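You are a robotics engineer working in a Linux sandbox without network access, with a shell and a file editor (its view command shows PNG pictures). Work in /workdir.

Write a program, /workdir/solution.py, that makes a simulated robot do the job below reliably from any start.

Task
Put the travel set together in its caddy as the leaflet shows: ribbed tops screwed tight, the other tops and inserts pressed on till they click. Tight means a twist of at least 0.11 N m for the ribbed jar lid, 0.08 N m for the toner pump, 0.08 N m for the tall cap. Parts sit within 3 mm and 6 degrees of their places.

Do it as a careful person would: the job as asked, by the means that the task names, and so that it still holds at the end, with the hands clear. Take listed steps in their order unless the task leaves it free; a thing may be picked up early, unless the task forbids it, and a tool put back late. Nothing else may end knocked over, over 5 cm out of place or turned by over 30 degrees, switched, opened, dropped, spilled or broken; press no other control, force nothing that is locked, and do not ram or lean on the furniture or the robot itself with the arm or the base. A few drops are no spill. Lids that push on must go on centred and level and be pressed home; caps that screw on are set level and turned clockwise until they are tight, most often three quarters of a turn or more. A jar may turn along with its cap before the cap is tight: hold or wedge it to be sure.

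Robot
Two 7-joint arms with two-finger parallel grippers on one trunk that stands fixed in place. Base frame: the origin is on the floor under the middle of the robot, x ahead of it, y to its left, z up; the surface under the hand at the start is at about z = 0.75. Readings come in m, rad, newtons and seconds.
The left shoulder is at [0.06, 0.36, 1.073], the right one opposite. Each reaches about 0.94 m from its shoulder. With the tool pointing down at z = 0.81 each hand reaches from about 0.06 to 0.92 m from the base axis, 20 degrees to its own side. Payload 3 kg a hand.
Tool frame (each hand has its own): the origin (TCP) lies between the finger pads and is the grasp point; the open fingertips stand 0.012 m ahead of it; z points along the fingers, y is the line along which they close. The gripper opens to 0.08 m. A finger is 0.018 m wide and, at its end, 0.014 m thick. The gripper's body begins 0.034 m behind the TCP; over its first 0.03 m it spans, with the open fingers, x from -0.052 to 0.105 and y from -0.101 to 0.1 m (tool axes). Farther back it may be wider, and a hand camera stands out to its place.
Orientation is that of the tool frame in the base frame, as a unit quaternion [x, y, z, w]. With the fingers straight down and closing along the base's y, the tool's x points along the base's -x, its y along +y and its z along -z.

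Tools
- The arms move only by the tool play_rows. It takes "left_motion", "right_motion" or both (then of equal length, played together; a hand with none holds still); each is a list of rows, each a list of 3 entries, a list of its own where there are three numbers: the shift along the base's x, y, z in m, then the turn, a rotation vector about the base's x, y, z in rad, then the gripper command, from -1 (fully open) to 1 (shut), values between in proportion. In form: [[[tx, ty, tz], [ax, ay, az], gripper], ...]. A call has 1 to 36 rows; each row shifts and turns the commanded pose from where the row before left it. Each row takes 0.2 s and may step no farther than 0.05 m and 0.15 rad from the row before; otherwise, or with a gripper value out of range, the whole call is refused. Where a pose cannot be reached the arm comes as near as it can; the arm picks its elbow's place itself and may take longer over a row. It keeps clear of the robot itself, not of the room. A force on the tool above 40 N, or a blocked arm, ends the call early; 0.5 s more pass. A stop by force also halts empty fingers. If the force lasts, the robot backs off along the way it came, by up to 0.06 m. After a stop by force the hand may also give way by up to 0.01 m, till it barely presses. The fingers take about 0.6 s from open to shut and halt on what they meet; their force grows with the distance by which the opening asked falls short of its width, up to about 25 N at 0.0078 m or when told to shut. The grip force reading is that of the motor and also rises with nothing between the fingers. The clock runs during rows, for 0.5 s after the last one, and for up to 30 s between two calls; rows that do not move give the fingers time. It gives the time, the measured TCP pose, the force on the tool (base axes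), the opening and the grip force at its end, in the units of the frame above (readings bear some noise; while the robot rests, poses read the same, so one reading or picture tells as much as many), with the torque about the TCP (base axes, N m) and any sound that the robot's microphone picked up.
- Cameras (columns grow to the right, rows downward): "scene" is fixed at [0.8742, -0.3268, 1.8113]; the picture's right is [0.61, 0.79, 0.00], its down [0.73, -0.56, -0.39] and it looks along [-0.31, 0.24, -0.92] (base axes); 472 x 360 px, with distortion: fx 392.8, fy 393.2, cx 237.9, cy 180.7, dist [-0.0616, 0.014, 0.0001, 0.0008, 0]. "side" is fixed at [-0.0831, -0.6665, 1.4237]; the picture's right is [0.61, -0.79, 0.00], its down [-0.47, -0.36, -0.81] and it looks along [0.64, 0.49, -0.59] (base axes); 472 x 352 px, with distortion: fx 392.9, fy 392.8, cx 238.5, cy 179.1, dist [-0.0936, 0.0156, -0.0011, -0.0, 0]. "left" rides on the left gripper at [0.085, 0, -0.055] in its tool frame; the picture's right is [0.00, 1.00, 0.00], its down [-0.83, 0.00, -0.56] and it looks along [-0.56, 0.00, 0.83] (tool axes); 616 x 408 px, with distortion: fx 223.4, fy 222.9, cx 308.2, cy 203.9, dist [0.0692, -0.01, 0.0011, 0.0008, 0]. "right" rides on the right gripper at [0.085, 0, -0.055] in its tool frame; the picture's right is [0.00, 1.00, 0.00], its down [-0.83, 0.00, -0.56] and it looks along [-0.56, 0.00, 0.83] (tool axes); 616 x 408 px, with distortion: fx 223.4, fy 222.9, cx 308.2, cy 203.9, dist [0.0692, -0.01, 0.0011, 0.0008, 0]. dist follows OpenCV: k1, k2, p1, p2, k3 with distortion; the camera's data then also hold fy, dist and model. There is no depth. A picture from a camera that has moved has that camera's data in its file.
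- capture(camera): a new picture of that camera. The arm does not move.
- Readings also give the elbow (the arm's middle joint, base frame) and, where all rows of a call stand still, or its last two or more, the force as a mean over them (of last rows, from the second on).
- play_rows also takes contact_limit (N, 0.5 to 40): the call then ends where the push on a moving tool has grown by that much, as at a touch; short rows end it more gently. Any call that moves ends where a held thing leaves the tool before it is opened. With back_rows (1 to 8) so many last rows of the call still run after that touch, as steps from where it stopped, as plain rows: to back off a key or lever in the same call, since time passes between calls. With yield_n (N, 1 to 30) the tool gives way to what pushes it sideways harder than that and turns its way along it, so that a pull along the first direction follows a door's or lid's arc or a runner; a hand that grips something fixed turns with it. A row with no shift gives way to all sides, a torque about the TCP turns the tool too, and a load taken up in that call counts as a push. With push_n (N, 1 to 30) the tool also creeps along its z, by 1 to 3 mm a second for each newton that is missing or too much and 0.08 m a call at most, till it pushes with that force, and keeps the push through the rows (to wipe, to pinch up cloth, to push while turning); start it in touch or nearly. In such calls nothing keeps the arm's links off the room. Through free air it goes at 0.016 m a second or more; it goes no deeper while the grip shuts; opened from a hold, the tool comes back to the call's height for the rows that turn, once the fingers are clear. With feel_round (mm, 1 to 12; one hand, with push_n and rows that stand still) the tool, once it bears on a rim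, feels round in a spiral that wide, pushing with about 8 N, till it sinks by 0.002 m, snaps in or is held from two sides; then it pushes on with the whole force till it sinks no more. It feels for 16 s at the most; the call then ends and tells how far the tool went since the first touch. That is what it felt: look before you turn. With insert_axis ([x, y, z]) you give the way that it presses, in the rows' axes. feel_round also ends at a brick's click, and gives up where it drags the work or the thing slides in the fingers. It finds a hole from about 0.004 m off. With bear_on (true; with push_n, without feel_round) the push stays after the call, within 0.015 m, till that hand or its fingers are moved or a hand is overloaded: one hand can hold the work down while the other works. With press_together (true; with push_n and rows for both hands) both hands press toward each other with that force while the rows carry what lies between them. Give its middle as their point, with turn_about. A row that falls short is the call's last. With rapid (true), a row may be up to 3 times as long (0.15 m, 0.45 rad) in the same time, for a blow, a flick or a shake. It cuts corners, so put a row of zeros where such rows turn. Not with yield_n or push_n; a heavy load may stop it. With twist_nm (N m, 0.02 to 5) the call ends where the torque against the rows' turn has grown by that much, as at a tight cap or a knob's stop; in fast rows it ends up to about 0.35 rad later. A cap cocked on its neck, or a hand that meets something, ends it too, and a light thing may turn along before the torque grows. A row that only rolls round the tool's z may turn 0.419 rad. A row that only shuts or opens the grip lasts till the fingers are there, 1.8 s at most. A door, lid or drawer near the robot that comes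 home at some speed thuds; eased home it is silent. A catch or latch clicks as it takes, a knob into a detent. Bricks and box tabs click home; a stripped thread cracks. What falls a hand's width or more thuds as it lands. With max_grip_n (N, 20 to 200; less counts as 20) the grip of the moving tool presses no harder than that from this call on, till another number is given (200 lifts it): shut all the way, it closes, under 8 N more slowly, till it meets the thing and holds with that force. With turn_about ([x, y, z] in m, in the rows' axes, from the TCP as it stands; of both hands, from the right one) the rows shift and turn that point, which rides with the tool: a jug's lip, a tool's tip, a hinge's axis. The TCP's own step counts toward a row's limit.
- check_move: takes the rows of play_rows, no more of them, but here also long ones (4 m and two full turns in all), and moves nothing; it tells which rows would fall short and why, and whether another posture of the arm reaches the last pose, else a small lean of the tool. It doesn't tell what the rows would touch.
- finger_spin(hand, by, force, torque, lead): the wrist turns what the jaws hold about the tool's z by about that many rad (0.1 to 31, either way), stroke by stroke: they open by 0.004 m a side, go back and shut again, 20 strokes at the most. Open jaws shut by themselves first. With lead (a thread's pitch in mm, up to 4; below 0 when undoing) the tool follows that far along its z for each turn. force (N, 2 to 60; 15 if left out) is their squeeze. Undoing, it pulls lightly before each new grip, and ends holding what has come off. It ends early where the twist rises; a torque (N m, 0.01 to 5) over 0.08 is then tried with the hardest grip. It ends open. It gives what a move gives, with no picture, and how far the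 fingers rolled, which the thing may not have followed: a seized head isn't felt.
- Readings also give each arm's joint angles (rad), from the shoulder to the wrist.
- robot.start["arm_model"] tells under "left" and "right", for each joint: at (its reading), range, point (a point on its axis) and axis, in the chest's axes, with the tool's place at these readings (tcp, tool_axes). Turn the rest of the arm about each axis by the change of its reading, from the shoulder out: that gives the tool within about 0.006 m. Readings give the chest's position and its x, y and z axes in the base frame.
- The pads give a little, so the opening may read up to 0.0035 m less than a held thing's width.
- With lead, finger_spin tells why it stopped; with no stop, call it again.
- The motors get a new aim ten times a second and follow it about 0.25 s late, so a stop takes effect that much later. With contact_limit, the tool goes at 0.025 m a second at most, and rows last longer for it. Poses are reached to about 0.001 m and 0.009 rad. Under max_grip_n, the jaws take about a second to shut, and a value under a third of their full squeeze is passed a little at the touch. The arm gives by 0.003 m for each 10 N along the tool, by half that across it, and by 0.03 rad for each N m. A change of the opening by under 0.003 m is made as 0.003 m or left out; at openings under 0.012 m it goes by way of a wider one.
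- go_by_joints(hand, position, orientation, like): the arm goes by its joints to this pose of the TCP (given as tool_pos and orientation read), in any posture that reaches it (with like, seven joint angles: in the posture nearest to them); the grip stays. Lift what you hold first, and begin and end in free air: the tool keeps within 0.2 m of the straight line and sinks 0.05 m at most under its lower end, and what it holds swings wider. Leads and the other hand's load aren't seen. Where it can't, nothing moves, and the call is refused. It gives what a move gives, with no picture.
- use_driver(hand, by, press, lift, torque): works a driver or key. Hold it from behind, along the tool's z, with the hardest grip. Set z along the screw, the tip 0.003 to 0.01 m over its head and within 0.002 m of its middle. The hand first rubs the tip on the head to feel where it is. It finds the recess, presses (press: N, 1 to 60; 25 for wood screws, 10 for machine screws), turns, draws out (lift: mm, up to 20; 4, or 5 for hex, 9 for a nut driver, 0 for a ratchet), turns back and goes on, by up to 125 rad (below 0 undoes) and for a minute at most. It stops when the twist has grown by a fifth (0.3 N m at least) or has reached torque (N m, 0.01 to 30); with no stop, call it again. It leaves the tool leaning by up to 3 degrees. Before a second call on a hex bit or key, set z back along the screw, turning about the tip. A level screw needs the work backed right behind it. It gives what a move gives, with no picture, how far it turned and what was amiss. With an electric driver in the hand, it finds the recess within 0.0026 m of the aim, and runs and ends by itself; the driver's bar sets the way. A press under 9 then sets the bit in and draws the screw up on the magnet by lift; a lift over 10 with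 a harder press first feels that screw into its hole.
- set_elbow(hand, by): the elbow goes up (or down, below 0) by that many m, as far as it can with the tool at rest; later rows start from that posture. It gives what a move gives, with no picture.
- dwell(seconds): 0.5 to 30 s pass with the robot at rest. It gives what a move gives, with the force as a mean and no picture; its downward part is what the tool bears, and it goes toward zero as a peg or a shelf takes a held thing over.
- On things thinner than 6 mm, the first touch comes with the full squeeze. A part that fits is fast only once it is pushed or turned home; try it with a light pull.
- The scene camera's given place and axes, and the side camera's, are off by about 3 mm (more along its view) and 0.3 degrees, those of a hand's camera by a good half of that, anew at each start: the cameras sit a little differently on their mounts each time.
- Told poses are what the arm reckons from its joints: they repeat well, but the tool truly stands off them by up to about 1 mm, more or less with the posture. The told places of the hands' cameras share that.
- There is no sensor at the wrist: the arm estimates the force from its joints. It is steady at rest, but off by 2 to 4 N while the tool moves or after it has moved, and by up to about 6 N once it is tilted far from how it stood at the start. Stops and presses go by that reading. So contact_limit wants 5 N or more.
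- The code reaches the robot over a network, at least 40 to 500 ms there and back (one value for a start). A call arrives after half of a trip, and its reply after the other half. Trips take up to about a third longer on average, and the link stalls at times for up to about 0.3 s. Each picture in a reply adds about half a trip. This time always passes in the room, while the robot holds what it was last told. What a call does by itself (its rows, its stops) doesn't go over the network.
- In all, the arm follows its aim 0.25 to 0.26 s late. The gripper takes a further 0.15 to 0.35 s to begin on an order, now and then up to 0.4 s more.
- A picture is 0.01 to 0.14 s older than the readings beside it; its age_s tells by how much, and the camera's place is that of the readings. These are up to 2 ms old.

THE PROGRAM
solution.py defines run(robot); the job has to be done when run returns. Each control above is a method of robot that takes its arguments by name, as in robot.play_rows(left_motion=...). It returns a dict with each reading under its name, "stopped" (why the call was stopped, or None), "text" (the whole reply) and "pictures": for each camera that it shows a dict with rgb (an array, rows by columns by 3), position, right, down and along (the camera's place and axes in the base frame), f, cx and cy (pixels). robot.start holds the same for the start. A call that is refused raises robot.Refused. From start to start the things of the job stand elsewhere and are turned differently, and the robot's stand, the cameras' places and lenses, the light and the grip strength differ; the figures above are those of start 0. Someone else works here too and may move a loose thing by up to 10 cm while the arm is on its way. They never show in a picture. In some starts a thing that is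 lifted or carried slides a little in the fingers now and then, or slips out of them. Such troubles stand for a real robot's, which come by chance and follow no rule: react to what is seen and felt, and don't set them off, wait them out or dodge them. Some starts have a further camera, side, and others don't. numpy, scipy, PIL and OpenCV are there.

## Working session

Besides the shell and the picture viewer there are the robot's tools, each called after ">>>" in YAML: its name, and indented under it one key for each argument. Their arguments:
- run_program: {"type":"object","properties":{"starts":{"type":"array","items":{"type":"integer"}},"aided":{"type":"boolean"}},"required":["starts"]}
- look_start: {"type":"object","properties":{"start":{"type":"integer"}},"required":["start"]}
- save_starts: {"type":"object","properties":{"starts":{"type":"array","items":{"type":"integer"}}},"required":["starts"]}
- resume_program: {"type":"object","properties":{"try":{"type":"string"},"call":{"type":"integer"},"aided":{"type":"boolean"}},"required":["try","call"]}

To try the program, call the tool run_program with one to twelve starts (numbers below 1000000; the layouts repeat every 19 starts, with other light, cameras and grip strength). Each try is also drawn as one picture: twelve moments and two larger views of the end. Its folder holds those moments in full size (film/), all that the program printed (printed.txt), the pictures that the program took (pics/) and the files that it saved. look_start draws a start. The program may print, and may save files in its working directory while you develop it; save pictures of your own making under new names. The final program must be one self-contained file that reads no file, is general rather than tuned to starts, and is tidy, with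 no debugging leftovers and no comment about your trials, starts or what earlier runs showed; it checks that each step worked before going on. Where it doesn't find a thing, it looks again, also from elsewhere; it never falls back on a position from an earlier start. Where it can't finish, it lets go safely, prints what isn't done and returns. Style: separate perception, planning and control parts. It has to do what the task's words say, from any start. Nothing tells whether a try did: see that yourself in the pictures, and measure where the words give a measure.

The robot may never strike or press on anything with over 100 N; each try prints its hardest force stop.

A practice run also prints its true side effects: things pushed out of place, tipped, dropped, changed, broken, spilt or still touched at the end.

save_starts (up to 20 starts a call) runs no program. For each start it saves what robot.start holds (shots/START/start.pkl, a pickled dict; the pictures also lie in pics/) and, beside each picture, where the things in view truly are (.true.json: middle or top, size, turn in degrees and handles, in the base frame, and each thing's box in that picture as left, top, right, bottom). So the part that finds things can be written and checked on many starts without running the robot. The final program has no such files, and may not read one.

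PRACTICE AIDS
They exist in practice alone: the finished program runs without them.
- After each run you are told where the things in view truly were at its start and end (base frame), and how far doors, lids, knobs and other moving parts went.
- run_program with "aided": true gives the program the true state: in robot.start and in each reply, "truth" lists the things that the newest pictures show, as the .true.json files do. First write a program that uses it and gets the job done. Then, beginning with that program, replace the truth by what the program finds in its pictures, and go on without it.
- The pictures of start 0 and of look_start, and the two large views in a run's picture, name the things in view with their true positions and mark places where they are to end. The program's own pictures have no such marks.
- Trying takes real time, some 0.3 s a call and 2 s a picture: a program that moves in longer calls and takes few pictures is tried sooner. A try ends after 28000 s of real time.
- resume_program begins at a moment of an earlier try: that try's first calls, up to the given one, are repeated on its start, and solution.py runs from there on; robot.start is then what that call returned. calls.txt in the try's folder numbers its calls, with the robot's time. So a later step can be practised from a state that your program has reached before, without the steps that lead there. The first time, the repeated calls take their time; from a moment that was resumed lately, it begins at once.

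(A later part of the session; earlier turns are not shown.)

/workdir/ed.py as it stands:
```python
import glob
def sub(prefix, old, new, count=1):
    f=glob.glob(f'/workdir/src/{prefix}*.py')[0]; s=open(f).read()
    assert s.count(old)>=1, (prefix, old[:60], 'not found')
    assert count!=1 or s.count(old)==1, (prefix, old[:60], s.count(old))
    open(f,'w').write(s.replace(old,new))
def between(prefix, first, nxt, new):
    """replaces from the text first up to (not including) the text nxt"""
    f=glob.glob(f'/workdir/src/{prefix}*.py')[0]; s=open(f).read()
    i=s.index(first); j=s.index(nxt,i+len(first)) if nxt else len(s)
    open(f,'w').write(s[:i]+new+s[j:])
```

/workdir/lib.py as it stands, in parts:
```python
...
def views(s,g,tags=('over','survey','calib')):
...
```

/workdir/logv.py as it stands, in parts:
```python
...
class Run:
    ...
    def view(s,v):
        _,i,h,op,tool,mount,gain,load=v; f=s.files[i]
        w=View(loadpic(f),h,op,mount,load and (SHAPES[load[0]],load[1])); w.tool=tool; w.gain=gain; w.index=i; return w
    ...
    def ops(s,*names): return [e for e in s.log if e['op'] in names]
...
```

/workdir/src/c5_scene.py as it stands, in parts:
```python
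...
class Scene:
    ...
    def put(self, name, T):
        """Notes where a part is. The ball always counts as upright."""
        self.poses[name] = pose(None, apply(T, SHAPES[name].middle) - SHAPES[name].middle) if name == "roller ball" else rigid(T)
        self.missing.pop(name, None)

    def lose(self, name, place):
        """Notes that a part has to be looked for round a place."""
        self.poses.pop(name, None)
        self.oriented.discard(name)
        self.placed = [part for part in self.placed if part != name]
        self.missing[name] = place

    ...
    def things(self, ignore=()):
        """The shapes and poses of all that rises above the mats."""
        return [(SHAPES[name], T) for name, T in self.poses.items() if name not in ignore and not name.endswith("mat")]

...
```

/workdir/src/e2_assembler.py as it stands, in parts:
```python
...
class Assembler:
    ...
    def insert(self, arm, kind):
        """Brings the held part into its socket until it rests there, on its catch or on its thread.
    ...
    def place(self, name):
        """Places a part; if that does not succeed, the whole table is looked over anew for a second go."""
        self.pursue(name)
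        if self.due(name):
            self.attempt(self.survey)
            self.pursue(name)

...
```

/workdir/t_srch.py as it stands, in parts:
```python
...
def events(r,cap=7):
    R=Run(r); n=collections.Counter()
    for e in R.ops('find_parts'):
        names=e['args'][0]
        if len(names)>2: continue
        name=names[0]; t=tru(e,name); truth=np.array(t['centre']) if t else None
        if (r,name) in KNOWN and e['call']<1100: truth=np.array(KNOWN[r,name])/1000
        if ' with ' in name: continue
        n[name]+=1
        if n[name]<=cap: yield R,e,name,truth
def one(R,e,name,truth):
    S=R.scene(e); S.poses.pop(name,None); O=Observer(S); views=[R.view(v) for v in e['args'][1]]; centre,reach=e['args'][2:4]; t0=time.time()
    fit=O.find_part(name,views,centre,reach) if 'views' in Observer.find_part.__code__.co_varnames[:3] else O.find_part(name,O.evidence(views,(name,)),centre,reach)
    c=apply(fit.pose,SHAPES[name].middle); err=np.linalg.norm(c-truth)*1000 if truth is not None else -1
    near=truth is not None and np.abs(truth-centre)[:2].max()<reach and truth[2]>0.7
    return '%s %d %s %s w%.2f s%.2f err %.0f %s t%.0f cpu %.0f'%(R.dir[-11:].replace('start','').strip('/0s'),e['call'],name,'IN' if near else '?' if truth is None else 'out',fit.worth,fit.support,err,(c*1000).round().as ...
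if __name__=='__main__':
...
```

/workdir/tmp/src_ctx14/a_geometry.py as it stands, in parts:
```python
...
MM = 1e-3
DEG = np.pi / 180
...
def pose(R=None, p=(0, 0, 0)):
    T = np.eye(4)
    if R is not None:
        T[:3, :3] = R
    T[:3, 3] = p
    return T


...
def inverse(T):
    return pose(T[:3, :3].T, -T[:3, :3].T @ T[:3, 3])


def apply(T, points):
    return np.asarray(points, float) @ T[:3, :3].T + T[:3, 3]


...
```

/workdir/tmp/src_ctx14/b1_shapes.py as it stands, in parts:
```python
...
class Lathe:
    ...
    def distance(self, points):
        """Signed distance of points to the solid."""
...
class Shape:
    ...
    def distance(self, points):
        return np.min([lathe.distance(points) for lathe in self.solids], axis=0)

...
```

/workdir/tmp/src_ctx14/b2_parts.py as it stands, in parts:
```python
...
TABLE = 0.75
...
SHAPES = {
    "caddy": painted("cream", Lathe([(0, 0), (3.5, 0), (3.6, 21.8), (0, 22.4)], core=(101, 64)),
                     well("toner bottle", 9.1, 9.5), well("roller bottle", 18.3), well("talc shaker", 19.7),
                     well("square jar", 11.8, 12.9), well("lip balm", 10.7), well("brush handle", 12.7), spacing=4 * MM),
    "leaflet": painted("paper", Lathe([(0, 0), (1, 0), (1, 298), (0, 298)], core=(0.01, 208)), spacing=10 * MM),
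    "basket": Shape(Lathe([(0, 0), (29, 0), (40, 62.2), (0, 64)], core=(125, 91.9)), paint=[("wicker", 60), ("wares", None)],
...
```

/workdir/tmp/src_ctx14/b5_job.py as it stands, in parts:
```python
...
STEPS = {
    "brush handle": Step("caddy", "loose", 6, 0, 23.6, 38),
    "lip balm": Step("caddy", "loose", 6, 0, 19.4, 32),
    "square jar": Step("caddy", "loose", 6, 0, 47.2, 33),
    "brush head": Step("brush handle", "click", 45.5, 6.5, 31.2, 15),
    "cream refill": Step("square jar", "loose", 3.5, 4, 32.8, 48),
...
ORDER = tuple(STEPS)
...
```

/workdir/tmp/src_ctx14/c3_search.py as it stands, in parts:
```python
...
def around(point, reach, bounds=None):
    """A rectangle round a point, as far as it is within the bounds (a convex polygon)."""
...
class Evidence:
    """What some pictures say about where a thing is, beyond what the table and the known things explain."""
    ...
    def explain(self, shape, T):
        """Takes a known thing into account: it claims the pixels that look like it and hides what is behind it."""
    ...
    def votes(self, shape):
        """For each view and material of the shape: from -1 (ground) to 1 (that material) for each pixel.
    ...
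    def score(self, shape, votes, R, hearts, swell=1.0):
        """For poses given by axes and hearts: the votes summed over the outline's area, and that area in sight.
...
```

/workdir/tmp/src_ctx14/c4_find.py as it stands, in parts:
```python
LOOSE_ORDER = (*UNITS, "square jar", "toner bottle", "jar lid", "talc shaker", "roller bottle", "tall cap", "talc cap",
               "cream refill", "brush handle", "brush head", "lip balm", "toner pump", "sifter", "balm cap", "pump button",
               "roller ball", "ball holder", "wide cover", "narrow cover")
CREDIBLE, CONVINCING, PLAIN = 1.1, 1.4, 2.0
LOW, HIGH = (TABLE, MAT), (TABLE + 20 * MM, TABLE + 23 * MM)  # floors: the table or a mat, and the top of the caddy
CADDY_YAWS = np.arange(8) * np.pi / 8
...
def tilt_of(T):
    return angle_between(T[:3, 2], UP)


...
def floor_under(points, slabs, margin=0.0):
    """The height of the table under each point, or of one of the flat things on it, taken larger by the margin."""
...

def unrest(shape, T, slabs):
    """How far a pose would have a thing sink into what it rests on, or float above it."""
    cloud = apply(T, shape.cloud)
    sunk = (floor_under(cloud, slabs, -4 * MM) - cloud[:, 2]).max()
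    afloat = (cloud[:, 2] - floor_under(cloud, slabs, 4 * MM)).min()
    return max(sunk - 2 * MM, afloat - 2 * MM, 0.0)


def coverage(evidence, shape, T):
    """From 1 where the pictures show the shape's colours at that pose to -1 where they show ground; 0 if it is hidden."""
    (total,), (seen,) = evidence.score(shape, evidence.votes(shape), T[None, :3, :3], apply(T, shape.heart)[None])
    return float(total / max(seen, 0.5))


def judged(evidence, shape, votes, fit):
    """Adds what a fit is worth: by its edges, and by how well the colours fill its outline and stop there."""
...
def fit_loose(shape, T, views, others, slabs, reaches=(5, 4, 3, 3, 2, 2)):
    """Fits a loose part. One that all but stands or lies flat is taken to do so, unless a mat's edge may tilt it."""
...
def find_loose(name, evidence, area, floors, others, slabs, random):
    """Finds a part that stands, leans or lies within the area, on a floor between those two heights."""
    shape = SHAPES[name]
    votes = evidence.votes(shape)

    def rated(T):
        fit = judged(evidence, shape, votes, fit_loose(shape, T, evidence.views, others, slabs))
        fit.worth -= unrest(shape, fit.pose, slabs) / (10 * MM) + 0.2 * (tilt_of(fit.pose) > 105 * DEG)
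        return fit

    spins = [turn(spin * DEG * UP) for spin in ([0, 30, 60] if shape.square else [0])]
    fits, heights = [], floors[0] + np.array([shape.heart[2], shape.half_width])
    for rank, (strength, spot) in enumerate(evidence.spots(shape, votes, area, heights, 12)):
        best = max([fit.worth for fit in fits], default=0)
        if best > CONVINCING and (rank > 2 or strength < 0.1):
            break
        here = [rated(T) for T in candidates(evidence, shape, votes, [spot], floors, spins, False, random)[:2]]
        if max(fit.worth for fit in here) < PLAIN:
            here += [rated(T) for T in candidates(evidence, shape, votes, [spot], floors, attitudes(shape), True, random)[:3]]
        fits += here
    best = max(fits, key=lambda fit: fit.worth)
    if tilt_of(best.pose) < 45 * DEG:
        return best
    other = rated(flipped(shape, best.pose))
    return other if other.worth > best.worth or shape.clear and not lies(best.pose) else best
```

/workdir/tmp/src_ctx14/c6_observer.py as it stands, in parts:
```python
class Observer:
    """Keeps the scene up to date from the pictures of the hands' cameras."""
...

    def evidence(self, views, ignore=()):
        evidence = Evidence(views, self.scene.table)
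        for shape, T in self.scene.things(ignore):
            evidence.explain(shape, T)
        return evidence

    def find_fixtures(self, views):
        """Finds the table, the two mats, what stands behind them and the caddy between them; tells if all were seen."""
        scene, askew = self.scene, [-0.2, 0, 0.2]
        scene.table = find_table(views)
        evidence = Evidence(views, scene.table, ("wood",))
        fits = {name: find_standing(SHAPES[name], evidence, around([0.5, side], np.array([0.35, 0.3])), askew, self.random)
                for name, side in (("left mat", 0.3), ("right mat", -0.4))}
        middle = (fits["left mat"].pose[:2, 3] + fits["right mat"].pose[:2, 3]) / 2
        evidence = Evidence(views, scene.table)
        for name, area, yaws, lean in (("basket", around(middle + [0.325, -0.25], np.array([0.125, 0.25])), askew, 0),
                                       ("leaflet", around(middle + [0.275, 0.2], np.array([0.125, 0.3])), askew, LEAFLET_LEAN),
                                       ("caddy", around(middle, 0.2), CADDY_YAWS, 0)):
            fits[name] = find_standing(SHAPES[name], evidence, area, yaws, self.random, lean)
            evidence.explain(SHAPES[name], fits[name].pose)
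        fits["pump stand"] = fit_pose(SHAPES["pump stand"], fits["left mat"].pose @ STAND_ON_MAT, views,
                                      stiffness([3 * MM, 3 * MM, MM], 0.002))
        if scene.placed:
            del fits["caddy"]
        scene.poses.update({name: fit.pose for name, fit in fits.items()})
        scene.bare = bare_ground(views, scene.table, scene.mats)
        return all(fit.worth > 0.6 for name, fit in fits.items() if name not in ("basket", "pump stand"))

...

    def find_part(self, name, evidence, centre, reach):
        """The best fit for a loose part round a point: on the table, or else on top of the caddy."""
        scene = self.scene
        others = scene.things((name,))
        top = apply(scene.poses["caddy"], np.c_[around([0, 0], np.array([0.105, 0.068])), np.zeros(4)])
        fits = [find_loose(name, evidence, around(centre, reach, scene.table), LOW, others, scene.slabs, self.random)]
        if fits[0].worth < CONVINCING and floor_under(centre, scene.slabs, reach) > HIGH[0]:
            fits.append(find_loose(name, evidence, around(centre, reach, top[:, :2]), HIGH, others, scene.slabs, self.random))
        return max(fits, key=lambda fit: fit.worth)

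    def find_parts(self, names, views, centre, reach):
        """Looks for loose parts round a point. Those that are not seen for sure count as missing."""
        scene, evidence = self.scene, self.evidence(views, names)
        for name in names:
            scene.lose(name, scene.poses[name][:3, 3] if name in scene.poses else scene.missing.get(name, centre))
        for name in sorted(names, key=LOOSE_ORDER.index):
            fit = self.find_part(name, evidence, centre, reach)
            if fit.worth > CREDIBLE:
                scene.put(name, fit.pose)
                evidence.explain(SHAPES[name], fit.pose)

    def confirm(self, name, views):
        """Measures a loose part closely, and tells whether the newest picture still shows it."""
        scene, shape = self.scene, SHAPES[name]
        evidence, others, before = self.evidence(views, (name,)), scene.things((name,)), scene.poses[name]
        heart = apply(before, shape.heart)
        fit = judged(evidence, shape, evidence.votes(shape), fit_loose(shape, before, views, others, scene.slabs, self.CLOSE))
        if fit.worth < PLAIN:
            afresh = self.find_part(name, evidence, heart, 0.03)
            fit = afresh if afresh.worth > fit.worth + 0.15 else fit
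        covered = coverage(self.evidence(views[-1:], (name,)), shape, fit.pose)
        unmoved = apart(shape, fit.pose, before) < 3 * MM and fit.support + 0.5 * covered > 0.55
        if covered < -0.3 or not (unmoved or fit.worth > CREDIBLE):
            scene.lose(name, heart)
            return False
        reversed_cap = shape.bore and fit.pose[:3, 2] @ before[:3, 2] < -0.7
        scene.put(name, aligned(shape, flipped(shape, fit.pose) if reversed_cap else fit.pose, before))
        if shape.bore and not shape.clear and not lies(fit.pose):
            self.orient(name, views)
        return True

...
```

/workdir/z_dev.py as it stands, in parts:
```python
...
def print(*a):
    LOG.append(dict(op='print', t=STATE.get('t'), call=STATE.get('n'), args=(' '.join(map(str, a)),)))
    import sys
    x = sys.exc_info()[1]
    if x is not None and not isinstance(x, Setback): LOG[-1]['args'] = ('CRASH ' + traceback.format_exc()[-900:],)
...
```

```bash
cd /workdir; cp -r src tmp/src_ctx15; cat > tmp/e1.py <<'EOF'
import sys; sys.path.insert(0,'/workdir')
from ed import *
between('c6','    def evidence(','    def find_fixtures','''    def evidence(self, views, ignore=(), aloft=False):
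        """What the pictures show beyond the known things. To a part aloft, the caddy is just more ground."""
        evidence = Evidence(views, self.scene.table, ("wood", "mat", "cream")[:2 + aloft])
        for shape, T in self.scene.things((*ignore, "caddy") if aloft else ignore):
            evidence.explain(shape, T)
        return evidence

''')
between('c6','    def find_part(','    def confirm','''    def find_part(self, name, evidence, centre, reach):
        """The best fit for a loose part round a point: on the table, or else on top of the caddy or over its own seat."""
        scene, step = self.scene, STEPS[name]
        others, seat = scene.things((name,)), scene.seat(name)[:3, 3]
        fits = [find_loose(name, evidence, around(centre, reach, scene.table), LOW, others, scene.slabs, self.random)]
        if fits[0].worth < CONVINCING and floor_under(centre, scene.slabs, reach) > HIGH[0]:
            top = apply(scene.poses["caddy"], np.c_[around([0, 0], np.array([0.105, 0.068])), np.zeros(4)])
            evidence = self.evidence(evidence.views, (name,), True)
            fits.append(find_loose(name, evidence, around(centre, reach, top[:, :2]), HIGH, others, scene.slabs, self.random))
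            if step.onto in scene.placed and np.abs(seat - centre)[:2].max() < reach:
                perch = seat[2], seat[2] + step.travel + 6 * MM
                fits.append(find_loose(name, evidence, around(seat, 15 * MM), perch, others, (), self.random))
        return max(fits, key=lambda fit: fit.worth)

    def find_parts(self, names, views, centre, reach, least=CREDIBLE):
        """Looks for loose parts round a point, and returns their fits. Those that are worth too little count as missing."""
        scene, evidence, fits = self.scene, self.evidence(views, names), {}
        for name in names:
            scene.lose(name, scene.poses[name][:3, 3] if name in scene.poses else scene.missing.get(name, centre))
        for name in sorted(names, key=LOOSE_ORDER.index):
            fits[name] = self.find_part(name, evidence, centre, reach)
            if fits[name].worth > least:
                scene.put(name, fits[name].pose)
                evidence.explain(SHAPES[name], fits[name].pose)
        return fits

''')
sub('c6','''        evidence, others, before = self.evidence(views, (name,)), scene.things((name,)), scene.poses[name]
        heart = apply(before, shape.heart)
''','''        others, before = scene.things((name,)), scene.poses[name]
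        heart, aloft = apply(before, shape.heart), apply(before, shape.cloud)[:, 2].min() > TABLE + 15 * MM
        evidence = self.evidence(views, (name,), aloft)
''')
sub('c6','self.find_part(name, evidence, heart, 0.03)','self.find_part(name, self.evidence(views, (name,)) if aloft else evidence, heart, 0.03)')
sub('c6','coverage(self.evidence(views[-1:], (name,)), shape, fit.pose)','coverage(self.evidence(views[-1:], (name,), aloft), shape, fit.pose)')
sub('c4','''    """Finds a part that stands, leans or lies within the area, on a floor between those two heights."""''','''    """Finds a part that stands, leans or lies within the area, on a floor between those two heights.

    If slabs are given, it has to rest on them or on the table."""''')
sub('c4','fit.worth -= unrest(shape, fit.pose, slabs) / (10 * MM) + 0.2 *','fit.worth -= bool(slabs) * unrest(shape, fit.pose, slabs) / (10 * MM) + 0.2 *')
EOF
python tmp/e1.py; sed -i 's/        if len(names)>2: continue/        if len(names)>2 or not names: continue/' t_srch.py; sed -i "s/R.dir\[-11:\].replace('start','').strip('\/0s')/R.dir.split('\/')[-1].replace('start','')[1:]/" t_srch.py
(python t_srch.py 41_3 41_16 41_11 41_0 > tmp/s1 2>&1 &  python t_srch.py 41_8 41_5 41_14 41_18 > tmp/s2 2>&1; wait); cat tmp/s1 tmp/s2 | awk '{ if ($0 ~ /w(1\.[6-9]|2\.)/ && $0 ~ /err (0|1|2|-1) /) n++; else print } END {print n, "plain"}'
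```

```text
41_3 353 roller ball out w1.47 s0.98 err 1306 [485 -20 783] t67 cpu 2
41_3 363 roller ball out w0.75 s0.29 err 1192 [ 826 -624  760] t0 cpu 5
41_3 374 roller ball out w1.04 s0.69 err 1511 [510 254 767] t0 cpu 6
41_3 485 ball holder IN w1.33 s0.50 err 3 [ 523 -131  784] t17 cpu 3
41_3 495 ball holder IN w1.38 s0.92 err 34 [529 -97 783] t90 cpu 6
41_3 505 ball holder IN w1.25 s0.50 err 5 [ 522 -130  782] t0 cpu 5
41_3 515 ball holder IN w1.35 s0.90 err 112 [443 -52 783] t87 cpu 6
41_3 526 ball holder IN w1.14 s0.78 err 69 [ 567 -182  785] t90 cpu 7
41_3 551 ball holder IN w1.57 s0.66 err 1 [ 522 -130  788] t69 cpu 3
41_3 608 roller ball out w0.52 s0.73 err 1189 [ 665 -350  765] t0 cpu 2
41_3 618 roller ball out w1.05 s0.65 err 1249 [ 528 -134  782] t90 cpu 6
41_3 629 roller ball out w0.93 s0.69 err 1389 [688 -20 760] t90 cpu 6
41_3 639 ball holder out w0.83 s0.74 err 100 [441 -71 785] t130 cpu 4
41_3 1058 narrow cover IN w1.58 s0.59 err 1 [571 161 768] t0 cpu 0
41_3 1216 roller ball out w1.10 s0.73 err 1265 [ 579 -148  782] t90 cpu 7
41_16 251 jar lid IN w1.38 s0.78 err 1 [557  47 804] t0 cpu 2
41_16 261 jar lid IN w1.34 s0.81 err 1 [556  47 804] t0 cpu 4
41_16 272 jar lid out w0.72 s0.50 err 609 [ 836 -492  761] t0 cpu 3
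41_16 336 talc shaker IN w1.40 s0.65 err 1 [623 -89 789] t0 cpu 0
41_16 444 ball holder IN w1.45 s0.47 err 4 [624 -21 824] t0 cpu 5
41_16 454 ball holder IN w1.56 s0.78 err 2 [626 -21 827] t53 cpu 5
41_16 503 ball holder out w1.06 s0.95 err 391 [632 365 766] t180 cpu 2
41_16 598 talc cap ? w1.57 s0.80 err -1 [ 608 -151  761] t0 cpu 0
41_16 773 ball holder out w0.91 s0.76 err 391 [632 364 763] t8 cpu 2
41_16 783 ball holder IN w1.48 s0.71 err 2 [624 -20 830] t44 cpu 7
41_11 211 balm cap IN w1.32 s0.76 err 1 [772 411 762] t0 cpu 2
41_0 241 jar lid IN w1.32 s0.73 err 1 [550 -98 804] t0 cpu 3
41_0 253 jar lid out w0.93 s0.52 err 16 [550 -83 796] t40 cpu 3
41_0 264 jar lid IN w1.35 s0.76 err 1 [550 -98 803] t0 cpu 5
41_0 532 roller ball out w1.26 s0.64 err 887 [ 632 -223  781] t60 cpu 4
41_0 542 roller ball out w1.49 s1.00 err 862 [ 553 -159  783] t96 cpu 5
41_0 553 roller ball out w1.36 s0.95 err 905 [ 632 -108  780] t0 cpu 7
41_0 611 roller ball out w0.98 s0.66 err 928 [ 612 -171  831] t0 cpu 5
41_0 621 roller ball out w0.80 s0.54 err 868 [ 556 -138  782] t0 cpu 7
41_0 632 roller ball out w0.87 s0.60 err 931 [ 612 -166  833] t0 cpu 7
41_0 696 roller ball out w0.79 s0.36 err 934 [ 751 -216  760] t90 cpu 7
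41_8 468 talc cap IN w1.44 s0.87 err 3 [ 579 -198  828] t0 cpu 2
41_8 480 talc cap IN w1.45 s0.91 err 5 [ 579 -198  829] t0 cpu 4
41_8 490 talc cap IN w1.51 s0.92 err 3 [ 580 -200  828] t0 cpu 5
41_8 500 talc cap IN w1.43 s0.97 err 172 [515 -52 767] t0 cpu 2
41_8 532 talc cap IN w1.43 s0.90 err 7 [ 577 -198  831] t0 cpu 4
41_8 542 talc cap IN w0.99 s0.56 err 60 [ 625 -219  789] t66 cpu 4
41_8 552 talc cap IN w1.49 s0.88 err 4 [ 579 -198  829] t0 cpu 5
41_5 480 talc shaker IN w1.33 s0.59 err 1 [ 656 -242  789] t0 cpu 3
41_5 717 roller ball IN w1.49 s0.79 err 1 [ 609 -182  784] t61 cpu 5
41_14 246 wide cover ? w1.58 s0.74 err -1 [ 552 -415  764] t2 cpu 0
41_14 344 roller ball out w0.49 s0.21 err 151 [ 699 -640  760] t16 cpu 2
41_14 354 roller ball IN w0.74 s0.37 err 239 [ 809 -651  760] t0 cpu 6
41_14 367 roller ball out w1.26 s0.85 err 672 [574 -69 779] t0 cpu 6
41_14 425 roller ball out w1.41 s0.94 err 540 [ 656 -206  782] t0 cpu 2
41_14 518 sifter ? w1.34 s0.90 err -1 [ 631 -187  825] t0 cpu 5
41_14 530 sifter ? w1.11 s0.77 err -1 [ 630 -187  825] t0 cpu 6
41_14 543 sifter ? w0.72 s0.41 err -1 [751 339 766] t90 cpu 6
41_14 720 roller ball out w1.48 s0.99 err 611 [ 565 -131  782] t0 cpu 5
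41_14 730 roller ball out w1.40 s0.93 err 683 [641 -61 780] t90 cpu 7
41_14 756 roller ball out w1.21 s0.81 err 565 [ 622 -177  784] t0 cpu 5
41_18 84 square jar IN w1.47 s0.45 err 3 [548 -14 783] t28 cpu 1
41 plain
```

```bash
cd /workdir; sed -n 95,194p src/b1_shapes.py
```

```text
        rows = []
        for a, b, (out, up), length in zip(self.profile[:-1], self.profile[1:], self.normals, self.lengths):
            if out < 0.1 or self.hollow:
                continue
            count = max(1, int(round(length / spacing)))
            line = a + np.outer((np.arange(count) + 0.5) / count, b - a)
            for side in (-1, 1):
                base, way = self.centre, None
                for _ in range(3 if self.core.any() else 1):
                    sight = eye[:2] - base
                    cosine = (out * a[0] - up * (eye[2] - a[1])) / (out * np.hypot(*sight) + 1e-9)
                    way = level(heading(sight) + side * np.arccos(cosine))[:2] if abs(cosine) < 1 else None
                    if way is None:
                        break
                    base = self.centre + self.core * np.sign(way)
                if way is not None:
                    rows.append(np.c_[base + line[:, :1] * way, line[:, 1],
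                                      np.tile([*(-up * way), out, *(out * way), up], (count, 1))])
        return rows


class Shape:
    """A body made of lathes. Its paint lists materials, each with the height in mm up to which it reaches."""

    def __init__(self, *lathes, paint, spacing=2.5 * MM):
        self.lathes, self.paint, self.spacing = lathes, paint, spacing
        self.solids = [lathe for lathe in lathes if not lathe.hollow]
        self.height = max(lathe.profile[:, 1].max() for lathe in self.solids)
        self.half_width = max(lathe.radius + lathe.core.max() for lathe in self.solids)
        self.radius = max(lathe.radius + np.linalg.norm(lathe.core) for lathe in self.solids)
        self.square = self.solids[0].core.any()
        self.bore = self.solids[0].profile[1, 0] * (self.solids[0].profile[0, 1] > 0)
        self.clear = paint[0][0] == "haze"
        self.middle = np.array([0, 0, self.height / 2])
        self.reach = np.hypot(self.radius, self.height / 2)
        self.rims = np.vstack([lathe.rims(spacing) for lathe in lathes])
        self.points, self.normals, self.areas, self.coats = self.skin(1.6 * spacing)
        self.heart = self.areas @ self.points / self.areas.sum()
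        self.cloud = np.vstack([self.rims[self.rims[:, 12] > 0, :3], self.points])

    def skin(self, spacing):
        """Points on the outside, with their normals, the areas that they stand for and their places in the paint."""
        filled = [lathe.filled() for lathe in self.solids]
        points, normals, areas = map(np.concatenate, zip(*(lathe.surface(spacing) for lathe in filled)))
        outer = np.min([lathe.distance(points + 0.8 * MM * normals) for lathe in filled], axis=0) > 0.3 * MM
        coats = np.searchsorted([top for _, top in self.paint[:-1]], points[outer, 2] / MM)
        return points[outer], normals[outer], areas[outer], coats

    @cached_property
    def sparse_skin(self):
        return self.skin(np.sqrt(self.areas.sum() / (150 if self.reach < 0.1 else 500)))

    @cached_property
    def sparse_cloud(self):
        """Points on the outside, close enough together for no finger to fit between them."""
        cell = 4 * MM if self.reach < 0.1 else 9 * MM
        return self.cloud[np.unique(np.round(self.cloud / cell), axis=0, return_index=True)[1]]

    def width(self, height, within):
        """The greatest width near a height."""
        return 2 * self.cloud[np.abs(self.cloud[:, 2] - height) < within, 1].max(initial=0)

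    def distance(self, points):
        return np.min([lathe.distance(points) for lathe in self.solids], axis=0)

    def gapes(self, radius):
        """Whether a thing of that radius can get into one of the ends."""
        spokes = np.array([[(r, 0, z) for r in np.linspace(0, radius, 12)] for z in (2 * MM, self.height - 2 * MM)])
        return (self.distance(spokes) > 0).all(1).any()

    def hides(self, points, eye, margin=-0.2 * MM, step=1.0 * MM, skip=0.8 * MM):
        """Which points the body hides from the eye (all in its own frame)."""
        ways = unit(eye - points)
        along = ((self.middle - points) * ways).sum(1)
        spare = (self.reach + 2 * MM) ** 2 - ((self.middle - points) ** 2).sum(1) + along ** 2
        half = np.sqrt(np.maximum(spare, 0))
        near = np.flatnonzero((spare > 0) & (along + half > skip))
        hidden = np.zeros(len(points), bool)
        if len(near):
            first = np.maximum(along - half, skip)[near, None]
            fractions = np.linspace(0, 1, int(np.clip(1.5 * self.reach / step, 8, 40))) ** 1.5
            reach = first + ((along + half)[near, None] - first) * fractions
            hidden[near] = (self.distance(points[near, None] + reach[..., None] * ways[near, None]) < margin).any(1)
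        return hidden

    def edges(self, eye):
        """The edges seen from the eye: places, tangents, outward normals, and which are outlines, not creases."""
        place, tangent, before, after = (self.rims[:, i:i + 3] for i in (0, 3, 6, 9))
        sight = eye - place
        faces_before, faces_after = (before * sight).sum(1) > 0, (after * sight).sum(1) > 0
        outline = (faces_before != faces_after) & (self.rims[:, 12] > 0)
        crease = (self.rims[:, 13] > 0) & (self.rims[:, 12] > 0) & faces_before & faces_after
        keep = outline | crease
        rows = np.vstack([np.c_[place, tangent, unit(before + after)][keep]]
                         + [limb for lathe in self.lathes for limb in lathe.limbs(eye, self.spacing)])
        is_outline = np.r_[outline[keep], np.ones(len(rows) - keep.sum(), bool)]
        seen = ~self.hides(rows[:, :3], eye)
        return rows[seen, :3], rows[seen, 3:6], rows[seen, 6:], is_outline[seen]
```

```bash
cd /workdir; cat > t_ghost.py <<'EOF'
"""features of the best fit of each kind in the logged searches"""
from logv import *
import t_srch, builtins, lib
G=find_loose.__globals__
_fl=G['find_loose']; OUT=[]
def fl(name,evidence,area,floors,others,slabs,random):
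    fit=_fl(name,evidence,area,floors,others,slabs,random); shape=SHAPES[name]
    R,heart=fit.pose[None,:3,:3],apply(fit.pose,shape.heart)[None]; v=evidence.votes(shape)
    (t,),(s,)=evidence.score(shape,v,R,heart)
    cloud=apply(fit.pose,shape.sparse_cloud)
    ov=max([-(sh.distance(apply(inverse(T),cloud))).min() for sh,T in others if sh.reach<0.1]+[0])
    OUT.append((floors[0],fit,t/max(s,0.1),s,ov,len(evidence.views))); return fit
G['find_loose']=fl
if __name__=='__main__':
  for r in sys.argv[1:]:
    for R,e,name,truth in t_srch.events(r):
        OUT.clear(); t_srch.one(R,e,name,truth)
        for floor,fit,fill,seen,ov,nv in OUT:
            if fit.worth<1.0: continue
            c=apply(fit.pose,SHAPES[name].middle); er=np.linalg.norm(c-truth)*1000 if truth is not None else -1
            print('%s %-5s %4d %-13s %s w%.2f s%.2f fill %.2f seen %.2f pts %3d/%d ov %.1f err %.0f'%('?' if er<0 else 'T' if er<8 else 'G',r,e['call'],name,'L' if floor<0.76 else 'H' if floor==HIGH[0] else 'P',fit.worth,fit.support,fill,seen,fit.points,nv,ov*1000,er),flush=True)
EOF
(python t_ghost.py 41_3 41_16 41_11 41_0 > tmp/s1 2>&1 &  python t_ghost.py 41_8 41_5 41_14 41_18 > tmp/s2 2>&1; wait); cat tmp/s1 tmp/s2 | sort | awk '!($0 ~ /w(1\.[7-9]|2\.)/)'
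```

```text
? 41_0   168 wide cover    L w1.69 s0.82 fill 0.85 seen 0.91 pts 220/3 ov 0.0 err -1
? 41_14  246 wide cover    L w1.58 s0.74 fill 0.83 seen 0.95 pts 234/3 ov 0.0 err -1
? 41_14  518 sifter        L w1.04 s0.73 fill -0.01 seen 0.81 pts  46/3 ov 0.0 err -1
? 41_14  518 sifter        P w1.34 s0.90 fill -0.01 seen 0.94 pts 176/3 ov -0.0 err -1
? 41_14  530 sifter        P w1.11 s0.77 fill -0.05 seen 0.58 pts 165/5 ov 0.0 err -1
? 41_16  598 talc cap      L w1.57 s0.80 fill 0.35 seen 1.06 pts 243/3 ov 0.0 err -1
G 41_0   532 roller ball   H w1.26 s0.64 fill 0.59 seen 0.27 pts  10/3 ov 3.1 err 887
G 41_0   542 roller ball   H w1.49 s1.00 fill -0.03 seen 0.00 pts   6/5 ov 9.7 err 862
G 41_0   553 roller ball   H w1.36 s0.95 fill -0.33 seen 0.03 pts   6/5 ov 7.1 err 905
G 41_11   80 lip balm      L w1.04 s0.75 fill -0.40 seen 0.04 pts  14/3 ov 16.4 err 197
G 41_14  367 roller ball   H w1.26 s0.85 fill -0.12 seen 0.01 pts   8/5 ov 10.9 err 672
G 41_14  367 roller ball   L w1.10 s0.65 fill 0.22 seen 0.31 pts  35/5 ov 0.0 err 1097
G 41_14  425 roller ball   H w1.41 s0.94 fill 0.01 seen 0.00 pts   9/3 ov 0.0 err 540
G 41_14  425 roller ball   L w1.01 s0.68 fill -0.02 seen 0.95 pts  24/3 ov 3.8 err 762
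G 41_14  720 roller ball   H w1.48 s0.99 fill 0.00 seen 0.00 pts   7/3 ov 7.2 err 611
G 41_14  730 roller ball   H w1.40 s0.93 fill -0.04 seen 0.00 pts   6/5 ov 7.1 err 683
G 41_14  756 roller ball   H w1.21 s0.81 fill -0.00 seen 0.63 pts  32/3 ov 14.2 err 565
G 41_14  756 roller ball   P w1.04 s0.69 fill -0.00 seen 0.59 pts  50/3 ov 2.2 err 626
G 41_16  251 jar lid       L w1.14 s0.83 fill -0.12 seen 0.88 pts  14/3 ov 13.9 err 36
G 41_16  454 ball holder   H w1.24 s0.88 fill 0.00 seen 0.00 pts   9/5 ov 10.9 err 99
G 41_16  503 ball holder   L w1.06 s0.95 fill -0.63 seen 0.07 pts  12/3 ov 3.7 err 391
G 41_16  783 ball holder   H w1.34 s0.90 fill -0.03 seen 0.20 pts  78/5 ov 8.5 err 47
G 41_16  783 ball holder   L w1.20 s0.88 fill 0.00 seen 0.00 pts  18/5 ov 3.4 err 388
G 41_3   353 roller ball   H w1.47 s0.98 fill 0.00 seen 0.00 pts   8/3 ov 2.1 err 1306
G 41_3   374 roller ball   L w1.04 s0.69 fill 0.02 seen 0.96 pts  42/5 ov 10.2 err 1511
G 41_3   485 ball holder   L w1.05 s0.70 fill -0.02 seen 0.04 pts  13/3 ov 0.0 err 163
G 41_3   495 ball holder   H w1.38 s0.92 fill -0.04 seen 0.01 pts   7/5 ov 8.5 err 34
G 41_3   515 ball holder   H w1.35 s0.90 fill -0.02 seen 0.00 pts   9/5 ov 10.4 err 112
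G 41_3   526 ball holder   H w1.14 s0.78 fill -0.22 seen 0.02 pts   6/5 ov 10.2 err 69
G 41_3   551 ball holder   L w1.23 s0.83 fill -0.03 seen 0.37 pts  10/3 ov 0.0 err 253
G 41_3   618 roller ball   H w1.05 s0.65 fill 0.40 seen 0.04 pts  20/5 ov 0.0 err 1249
G 41_3  1216 roller ball   H w1.10 s0.73 fill 0.00 seen 0.00 pts   9/6 ov 3.4 err 1265
G 41_5   728 roller ball   P w1.14 s0.76 fill -0.00 seen 0.19 pts  32/5 ov 1.1 err 57
G 41_8   468 talc cap      H w1.41 s0.98 fill -0.25 seen 0.03 pts  12/3 ov 7.1 err 165
G 41_8   468 talc cap      L w1.21 s0.79 fill 0.08 seen 0.03 pts   7/3 ov 0.0 err 282
G 41_8   480 talc cap      L w1.13 s0.81 fill -0.04 seen 0.00 pts  20/3 ov 7.1 err 148
G 41_8   490 talc cap      H w1.49 s0.99 fill 0.00 seen 0.00 pts  11/5 ov 7.1 err 154
G 41_8   490 talc cap      L w1.16 s0.78 fill 0.00 seen 0.00 pts   8/5 ov 0.0 err 114
G 41_8   500 talc cap      L w1.43 s0.97 fill -0.13 seen 0.01 pts   6/3 ov 15.2 err 172
G 41_8   532 talc cap      H w1.28 s0.81 fill 0.27 seen 0.07 pts  29/3 ov 0.0 err 54
T 41_0   241 jar lid       P w1.32 s0.73 fill 0.22 seen 1.07 pts 301/3 ov 14.4 err 1
T 41_0   264 jar lid       P w1.35 s0.76 fill 0.24 seen 0.79 pts 395/5 ov 14.2 err 1
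T 41_11   80 lip balm      H w1.69 s0.71 fill 0.79 seen 0.64 pts 288/3 ov 0.0 err 2
T 41_11  211 balm cap      L w1.32 s0.76 fill 0.20 seen 0.88 pts 207/3 ov 0.0 err 1
T 41_16  251 jar lid       P w1.38 s0.78 fill 0.21 seen 1.06 pts 297/3 ov 14.5 err 1
T 41_16  261 jar lid       P w1.34 s0.81 fill 0.18 seen 0.55 pts 280/5 ov 14.5 err 1
T 41_16  336 talc shaker   L w1.40 s0.65 fill 0.52 seen 0.66 pts 436/3 ov 0.0 err 1
T 41_16  373 roller bottle L w1.62 s0.82 fill 0.54 seen 0.54 pts 390/3 ov 0.0 err 1
T 41_16  444 ball holder   P w1.45 s0.47 fill 0.76 seen 0.96 pts 302/3 ov 0.1 err 4
T 41_16  454 ball holder   P w1.56 s0.78 fill 0.86 seen 0.20 pts 112/5 ov 0.6 err 2
T 41_16  783 ball holder   P w1.48 s0.71 fill 0.54 seen 0.57 pts 327/5 ov 0.0 err 2
T 41_18   84 square jar    L w1.47 s0.45 fill 0.89 seen 0.92 pts 588/3 ov 0.0 err 3
T 41_3   485 ball holder   H w1.33 s0.50 fill 0.61 seen 0.90 pts 300/3 ov 0.0 err 3
T 41_3   505 ball holder   H w1.25 s0.50 fill 0.51 seen 0.95 pts 307/3 ov 0.0 err 5
T 41_3   551 ball holder   H w1.57 s0.66 fill 0.68 seen 0.78 pts 272/3 ov 0.0 err 1
T 41_3  1058 narrow cover  L w1.58 s0.59 fill 0.72 seen 0.93 pts 202/3 ov 0.0 err 1
T 41_5   480 talc shaker   L w1.33 s0.59 fill 0.55 seen 0.67 pts 432/3 ov 0.0 err 1
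T 41_5   717 roller ball   H w1.49 s0.79 fill 0.49 seen 0.38 pts  78/5 ov 0.0 err 1
T 41_5   728 roller ball   H w1.62 s0.82 fill 0.62 seen 0.38 pts  75/5 ov 0.0 err 2
T 41_8   468 talc cap      P w1.44 s0.87 fill 0.15 seen 0.88 pts 226/3 ov 1.0 err 3
T 41_8   480 talc cap      P w1.45 s0.91 fill 0.11 seen 0.68 pts 173/3 ov 2.3 err 5
T 41_8   490 talc cap      P w1.51 s0.92 fill 0.29 seen 0.22 pts  97/5 ov 0.5 err 3
T 41_8   532 talc cap      P w1.43 s0.90 fill 0.13 seen 0.28 pts  61/3 ov 3.8 err 7
T 41_8   552 talc cap      P w1.49 s0.88 fill 0.24 seen 0.50 pts 198/5 ov 1.5 err 4
```

```bash
cd /workdir; cat > tmp/e2.py <<'EOF'
import sys; sys.path.insert(0,'/workdir')
from ed import *
between('c6','    def find_parts(','    def confirm','''    def find_parts(self, names, views, centre, reach):
        """Looks for loose parts round a point. Those that are not seen for sure count as missing."""
        scene, evidence = self.scene, self.evidence(views, names)
        for name in names:
            scene.lose(name, scene.poses[name][:3, 3] if name in scene.poses else scene.missing.get(name, centre))
        for name in sorted(names, key=LOOSE_ORDER.index):
            fit = self.find_part(name, evidence, centre, reach)
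            if fit.worth > CREDIBLE:
                scene.put(name, fit.pose)
                evidence.explain(SHAPES[name], fit.pose)

''')
sub('c4','''        fit = judged(evidence, shape, votes, fit_loose(shape, T, evidence.views, others, slabs))
''','''        fit = fit_loose(shape, T, evidence.views, others, slabs)
        fit.support *= min(fit.points / ENOUGH_EDGES, 1)
        judged(evidence, shape, votes, fit)
''')
sub('c4','''LOW, HIGH =''','''ENOUGH_EDGES = 55  # fewer edge points than that may well fit by chance
LOW, HIGH =''')
EOF
python tmp/e2.py; sed -i 's/if fit.worth<1.0: continue/if fit.worth<0.9: continue/' t_ghost.py
(python t_ghost.py 41_3 41_16 41_11 41_0 > tmp/s1 2>&1 &  python t_ghost.py 41_8 41_5 41_14 41_18 > tmp/s2 2>&1; wait); cat tmp/s1 tmp/s2 | sort | awk '!($0 ~ /w(1\.[6-9]|2\.)/)'
```

```text
? 41_14  246 wide cover    L w1.58 s0.74 fill 0.83 seen 0.95 pts 234/3 ov 0.0 err -1
? 41_14  518 sifter        P w1.34 s0.90 fill -0.01 seen 0.94 pts 176/3 ov -0.0 err -1
? 41_14  530 sifter        L w0.93 s0.36 fill 0.90 seen 0.18 pts  91/5 ov 0.0 err -1
? 41_14  530 sifter        P w1.11 s0.77 fill -0.05 seen 0.58 pts 165/5 ov 0.0 err -1
? 41_16  598 talc cap      L w1.57 s0.80 fill 0.35 seen 1.06 pts 243/3 ov 0.0 err -1
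G 41_0   253 jar lid       H w0.93 s0.52 fill 0.29 seen 0.24 pts 126/5 ov 14.2 err 16
G 41_0   532 roller ball   P w0.92 s0.66 fill -0.09 seen 0.63 pts  60/3 ov 2.2 err 930
G 41_0   611 roller ball   P w0.98 s0.66 fill -0.01 seen 0.93 pts  70/3 ov 1.9 err 928
G 41_14  720 roller ball   P w0.92 s0.63 fill -0.03 seen 0.35 pts  52/3 ov 0.5 err 631
G 41_14  756 roller ball   P w0.96 s0.64 fill -0.01 seen 0.58 pts  55/3 ov 1.4 err 626
G 41_16  454 ball holder   H w1.06 s0.66 fill 0.57 seen 0.07 pts  49/5 ov 0.0 err 58
G 41_16  454 ball holder   L w0.99 s0.64 fill 0.87 seen 0.11 pts  65/5 ov 0.0 err 83
G 41_16  783 ball holder   H w1.34 s0.90 fill -0.03 seen 0.20 pts  78/5 ov 8.5 err 47
G 41_3   374 roller ball   L w0.99 s0.67 fill 0.02 seen 0.95 pts  60/5 ov 9.1 err 1508
G 41_3   551 ball holder   L w0.91 s0.61 fill -0.01 seen 0.32 pts  61/3 ov 0.0 err 288
G 41_3   629 roller ball   H w0.92 s0.42 fill 0.80 seen 0.35 pts  80/5 ov 0.0 err 1245
G 41_3   629 roller ball   L w0.93 s0.60 fill 0.03 seen 0.55 pts  67/5 ov 0.0 err 1294
G 41_5   480 talc shaker   H w0.93 s0.39 fill 0.42 seen 0.67 pts 455/3 ov 0.0 err 9
G 41_5   717 roller ball   L w0.98 s0.29 fill 0.89 seen 0.44 pts  80/5 ov 0.0 err 576
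G 41_8   500 talc cap      L w1.08 s0.85 fill -0.22 seen 0.02 pts  77/3 ov 15.2 err 94
G 41_8   532 talc cap      H w1.04 s0.68 fill 0.07 seen 0.07 pts  47/3 ov 0.0 err 53
G 41_8   542 talc cap      H w0.99 s0.56 fill 0.51 seen 0.08 pts  71/3 ov 0.0 err 60
T 41_0   241 jar lid       P w1.32 s0.73 fill 0.22 seen 1.07 pts 301/3 ov 14.4 err 1
T 41_0   264 jar lid       P w1.35 s0.76 fill 0.24 seen 0.79 pts 395/5 ov 14.2 err 1
T 41_11  211 balm cap      L w1.32 s0.76 fill 0.20 seen 0.88 pts 207/3 ov 0.0 err 1
T 41_16  251 jar lid       P w1.38 s0.78 fill 0.21 seen 1.06 pts 297/3 ov 14.5 err 1
T 41_16  261 jar lid       P w1.34 s0.81 fill 0.18 seen 0.55 pts 280/5 ov 14.5 err 1
T 41_16  336 talc shaker   L w1.40 s0.65 fill 0.52 seen 0.66 pts 436/3 ov 0.0 err 1
T 41_16  444 ball holder   P w1.45 s0.47 fill 0.76 seen 0.96 pts 302/3 ov 0.1 err 4
T 41_16  454 ball holder   P w1.56 s0.78 fill 0.86 seen 0.20 pts 112/5 ov 0.6 err 2
T 41_16  783 ball holder   P w1.48 s0.71 fill 0.54 seen 0.57 pts 327/5 ov 0.0 err 2
T 41_18   84 square jar    L w1.47 s0.45 fill 0.89 seen 0.92 pts 588/3 ov 0.0 err 3
T 41_3   485 ball holder   H w1.33 s0.50 fill 0.61 seen 0.90 pts 300/3 ov 0.0 err 3
T 41_3   495 ball holder   H w1.01 s0.50 fill 0.62 seen 0.19 pts 101/5 ov 0.0 err 3
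T 41_3   505 ball holder   H w1.25 s0.50 fill 0.51 seen 0.95 pts 307/3 ov 0.0 err 5
T 41_3   515 ball holder   H w1.05 s0.51 fill 0.69 seen 0.17 pts  92/5 ov 0.0 err 4
T 41_3   526 ball holder   H w0.90 s0.46 fill 0.30 seen 0.46 pts 261/5 ov 0.0 err 5
T 41_3   551 ball holder   H w1.57 s0.66 fill 0.68 seen 0.78 pts 272/3 ov 0.0 err 1
T 41_3  1058 narrow cover  L w1.58 s0.59 fill 0.72 seen 0.93 pts 202/3 ov 0.0 err 1
T 41_5   480 talc shaker   L w1.33 s0.59 fill 0.55 seen 0.67 pts 432/3 ov 0.0 err 1
T 41_5   717 roller ball   H w1.49 s0.79 fill 0.49 seen 0.38 pts  78/5 ov 0.0 err 1
T 41_8   468 talc cap      P w1.45 s0.87 fill 0.15 seen 0.88 pts 224/3 ov 1.0 err 3
T 41_8   480 talc cap      P w1.45 s0.91 fill 0.11 seen 0.68 pts 173/3 ov 2.3 err 5
T 41_8   490 talc cap      P w1.51 s0.92 fill 0.29 seen 0.22 pts  97/5 ov 0.5 err 3
T 41_8   500 talc cap      P w1.30 s0.77 fill 0.15 seen 0.94 pts 230/3 ov 1.0 err 4
T 41_8   532 talc cap      P w1.43 s0.90 fill 0.13 seen 0.28 pts  61/3 ov 3.8 err 7
T 41_8   552 talc cap      P w1.49 s0.88 fill 0.24 seen 0.50 pts 198/5 ov 1.5 err 4
```

```bash
cd /workdir; cat > tmp/e3.py <<'EOF'
import sys; sys.path.insert(0,'/workdir')
from ed import *
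between('c4','def unrest(','def coverage','''def unrest(shape, T, slabs, others):
    """How far a pose would have a thing sink into another one or into what it rests on, or float above that."""
    cloud = apply(T, shape.cloud)
    sunk = (floor_under(cloud, slabs, -4 * MM) - cloud[:, 2]).max()
    afloat = (cloud[:, 2] - floor_under(cloud, slabs, 4 * MM)).min()
    overlaps = [-other.distance(apply(inverse(place) @ T, shape.sparse_cloud)).min() - 2 * MM for other, place in others
                if other.reach < 0.1 and np.linalg.norm(place[:3, 3] - T[:3, 3]) < 2 * (shape.reach + other.reach)]
    return max(sunk, afloat, *overlaps, 2 * MM) - 2 * MM


''')
sub('c4','''        fit.worth -= bool(slabs) * unrest(shape, fit.pose, slabs) / (10 * MM) + 0.2 * (tilt_of(fit.pose) > 105 * DEG)
''','''        fit.worth -= 0.2 * (tilt_of(fit.pose) > 105 * DEG) + (unrest(shape, fit.pose, slabs, others) / (10 * MM) if slabs else 0)
''')
EOF
python tmp/e3.py; grep -n "unrest" src/*.py; awk 'length>130' src/*.py
cat > t_perch.py <<'EOF'
"""looks for parts over empty seats and on the caddy: all finds are ghosts"""
from logv import *
for r in sys.argv[1:]:
    R=Run(r); done=set()
    for e in R.ops('find_parts'):
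        names=e['args'][0]
        if len(names)>2 or not names: continue
        S=R.scene(e); centre,reach=e['args'][2:4]
        if np.linalg.norm((S.poses['caddy'][:3,3]-centre)[:2])>0.2: continue
        views=[R.view(v) for v in e['args'][1]]
        for name in ORDER:
            if name in S.placed or name in names or STEPS[name].onto not in S.placed or name not in S.poses or (name,len(S.placed)) in done: continue
            done.add((name,len(S.placed)))
            O=Observer(S); step=STEPS[name]; seat=S.seat(name)[:3,3]; others=S.things((name,)); ev=O.evidence(views,(name,),True)
            top=apply(S.poses["caddy"], np.c_[around([0, 0], np.array([0.105, 0.068])), np.zeros(4)])
            f=find_loose(name,ev,around(seat,15*MM),(seat[2],seat[2]+step.travel+6*MM),others,(),O.random)
            h=find_loose(name,ev,around(centre,reach,top[:,:2]),HIGH,others,S.slabs,O.random)
            print('%-13s %s %d P w%.2f s%.2f pts %d cov %.2f | H w%.2f s%.2f'%(name,r,e['call'],f.worth,f.support,f.points,coverage(ev,SHAPES[name],f.pose),h.worth,h.support),flush=True)
EOF
(python t_perch.py 41_3 41_16 41_11 41_0 > tmp/s1 2>&1 &  python t_perch.py 41_8 41_5 41_14 41_18 > tmp/s2 2>&1; wait); cat tmp/s1 tmp/s2 | sort | awk '{k=$1" "$2; split($0,a," P w"); p=a[2]+0; split($0,b," H w"); h=b[2]+0; P[k]=P[k]" "p; H[k]=H[k]" "h} END {for (k in P) print k, "P", P[k], "| H", H[k]}' | sort; python logv.py 41_14 505 560 | cut -c1-150
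```

```text
src/c4_find.py:64:def unrest(shape, T, slabs, others):
src/c4_find.py:163:        fit.worth -= 0.2 * (tilt_of(fit.pose) > 105 * DEG) + (unrest(shape, fit.pose, slabs, others) / (10 * MM) if slabs else 0)
ball holder P  0.09 -0.05 -0.2 1.41 1.97 0.27 | H  0.33 0.48 0 0.22 0.49 1.34
balm cap P  0.96 0.13 -0.04 0.15 0.16 | H  0.69 0.41 0.45 0.52 0.53
brush head P  -0.19 -0.34 -0.12 -0.28 0.25 | H  -0.01 -0.2 -0.21 -0.25 -0.12
jar lid P  0.58 0.31 | H  -0.31 -0.18
narrow cover P  0.14 0.25 0.35 0.27 0.51 0.37 -0.06 0.44 0.32 -0.02 | H  0.25 0.23 0.68 0.35 0.39 0.17 0.71 0.37 0.48 0.61
pump button P  0.03 0.04 0.23 0.12 -0.02 0.35 -0.2 0.27 0.13 | H  0.32 -0.18 0.03 0.06 0.09 0.02 0.11 0.2 -0.26
roller ball P  0.93 1 | H  0.22 0.37
sifter 41_14 P  0.49 0.07 | H  0.46 0.4
sifter 41_16 P  0.15 | H  0.42
talc cap P  0.14 0.11 -0.11 0.05 -0.27 0.3 -0.03 -0.2 -0.12 0 | H  0.12 0 -0.3 0.1 -0.2 0.19 -0.19 -0.12 -0.04 0.09
tall cap P  -0.27 -0.32 -0.33 -0.2 0.19 -0.36 -0.22 0.34 0.01 -0.23 -0.13 -0.15 -0.39 -0.29 -0.03 -0.16 -0.09 -0.23 -0.29 | H  -0.08 -0.11 -0.1 0.1 -0.14 0.03 0.22 0.24 0.09 -0.49 0.33 -0.54 -0.16 -0.03 0 -0.37 0 -0.16 0.2
toner pump P  0.11 0.25 -0.06 -0.08 -0.14 | H  0.26 0.16 1.02 0.89 0.67
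0 t0 survey [] True (50s)
506 t1089 insert ['right', 'seat']  ERR Slip('the sifter slipped out of the fingers') (10s)
510 t1095 grip_seen sifter d=[0. 0. 0.] rot 0.0
510 t1095 follow_socket sifter True caddy [ 0.5  0.2 -0.3] e=[ 0.2  0.3 -1.3] tilt  talc shaker [ 0.6  0.7 -0.3] e=[ 0.6  0.5 -0.5] tilt 
512 t1099 print Setback: the sifter slipped out of the fingers.
512 t1099 search ['sifter']  (75s)
518 t1107 find_parts sifter none
530 t1128 find_parts sifter none
543 t1154 find_parts sifter none
548 t1174 measure_seated sifter p=[ 631. -187.  825.] tilt 0
548 t1174 follow_socket sifter True caddy [ 0.2 -0.4  0.2] e=[ 0.4 -0.1 -1.1] tilt  talc shaker [ 0.5 -1.  -0.1] e=[ 1.1 -0.5 -0.7] tilt 
548 t1174 next_move sifter -> sifter right lean 0 w32 seat cpu 0
552 t1180 confirm sifter True: p=[ 631. -187.  825.] tilt 0 -> p=[ 631. -187.  825.] tilt 0
555 t1188 click_on ['right', 'sifter'] True (10s)
560 t1198 next_move ball holder -> ball holder left lean 11 w26 floor cpu 2
```

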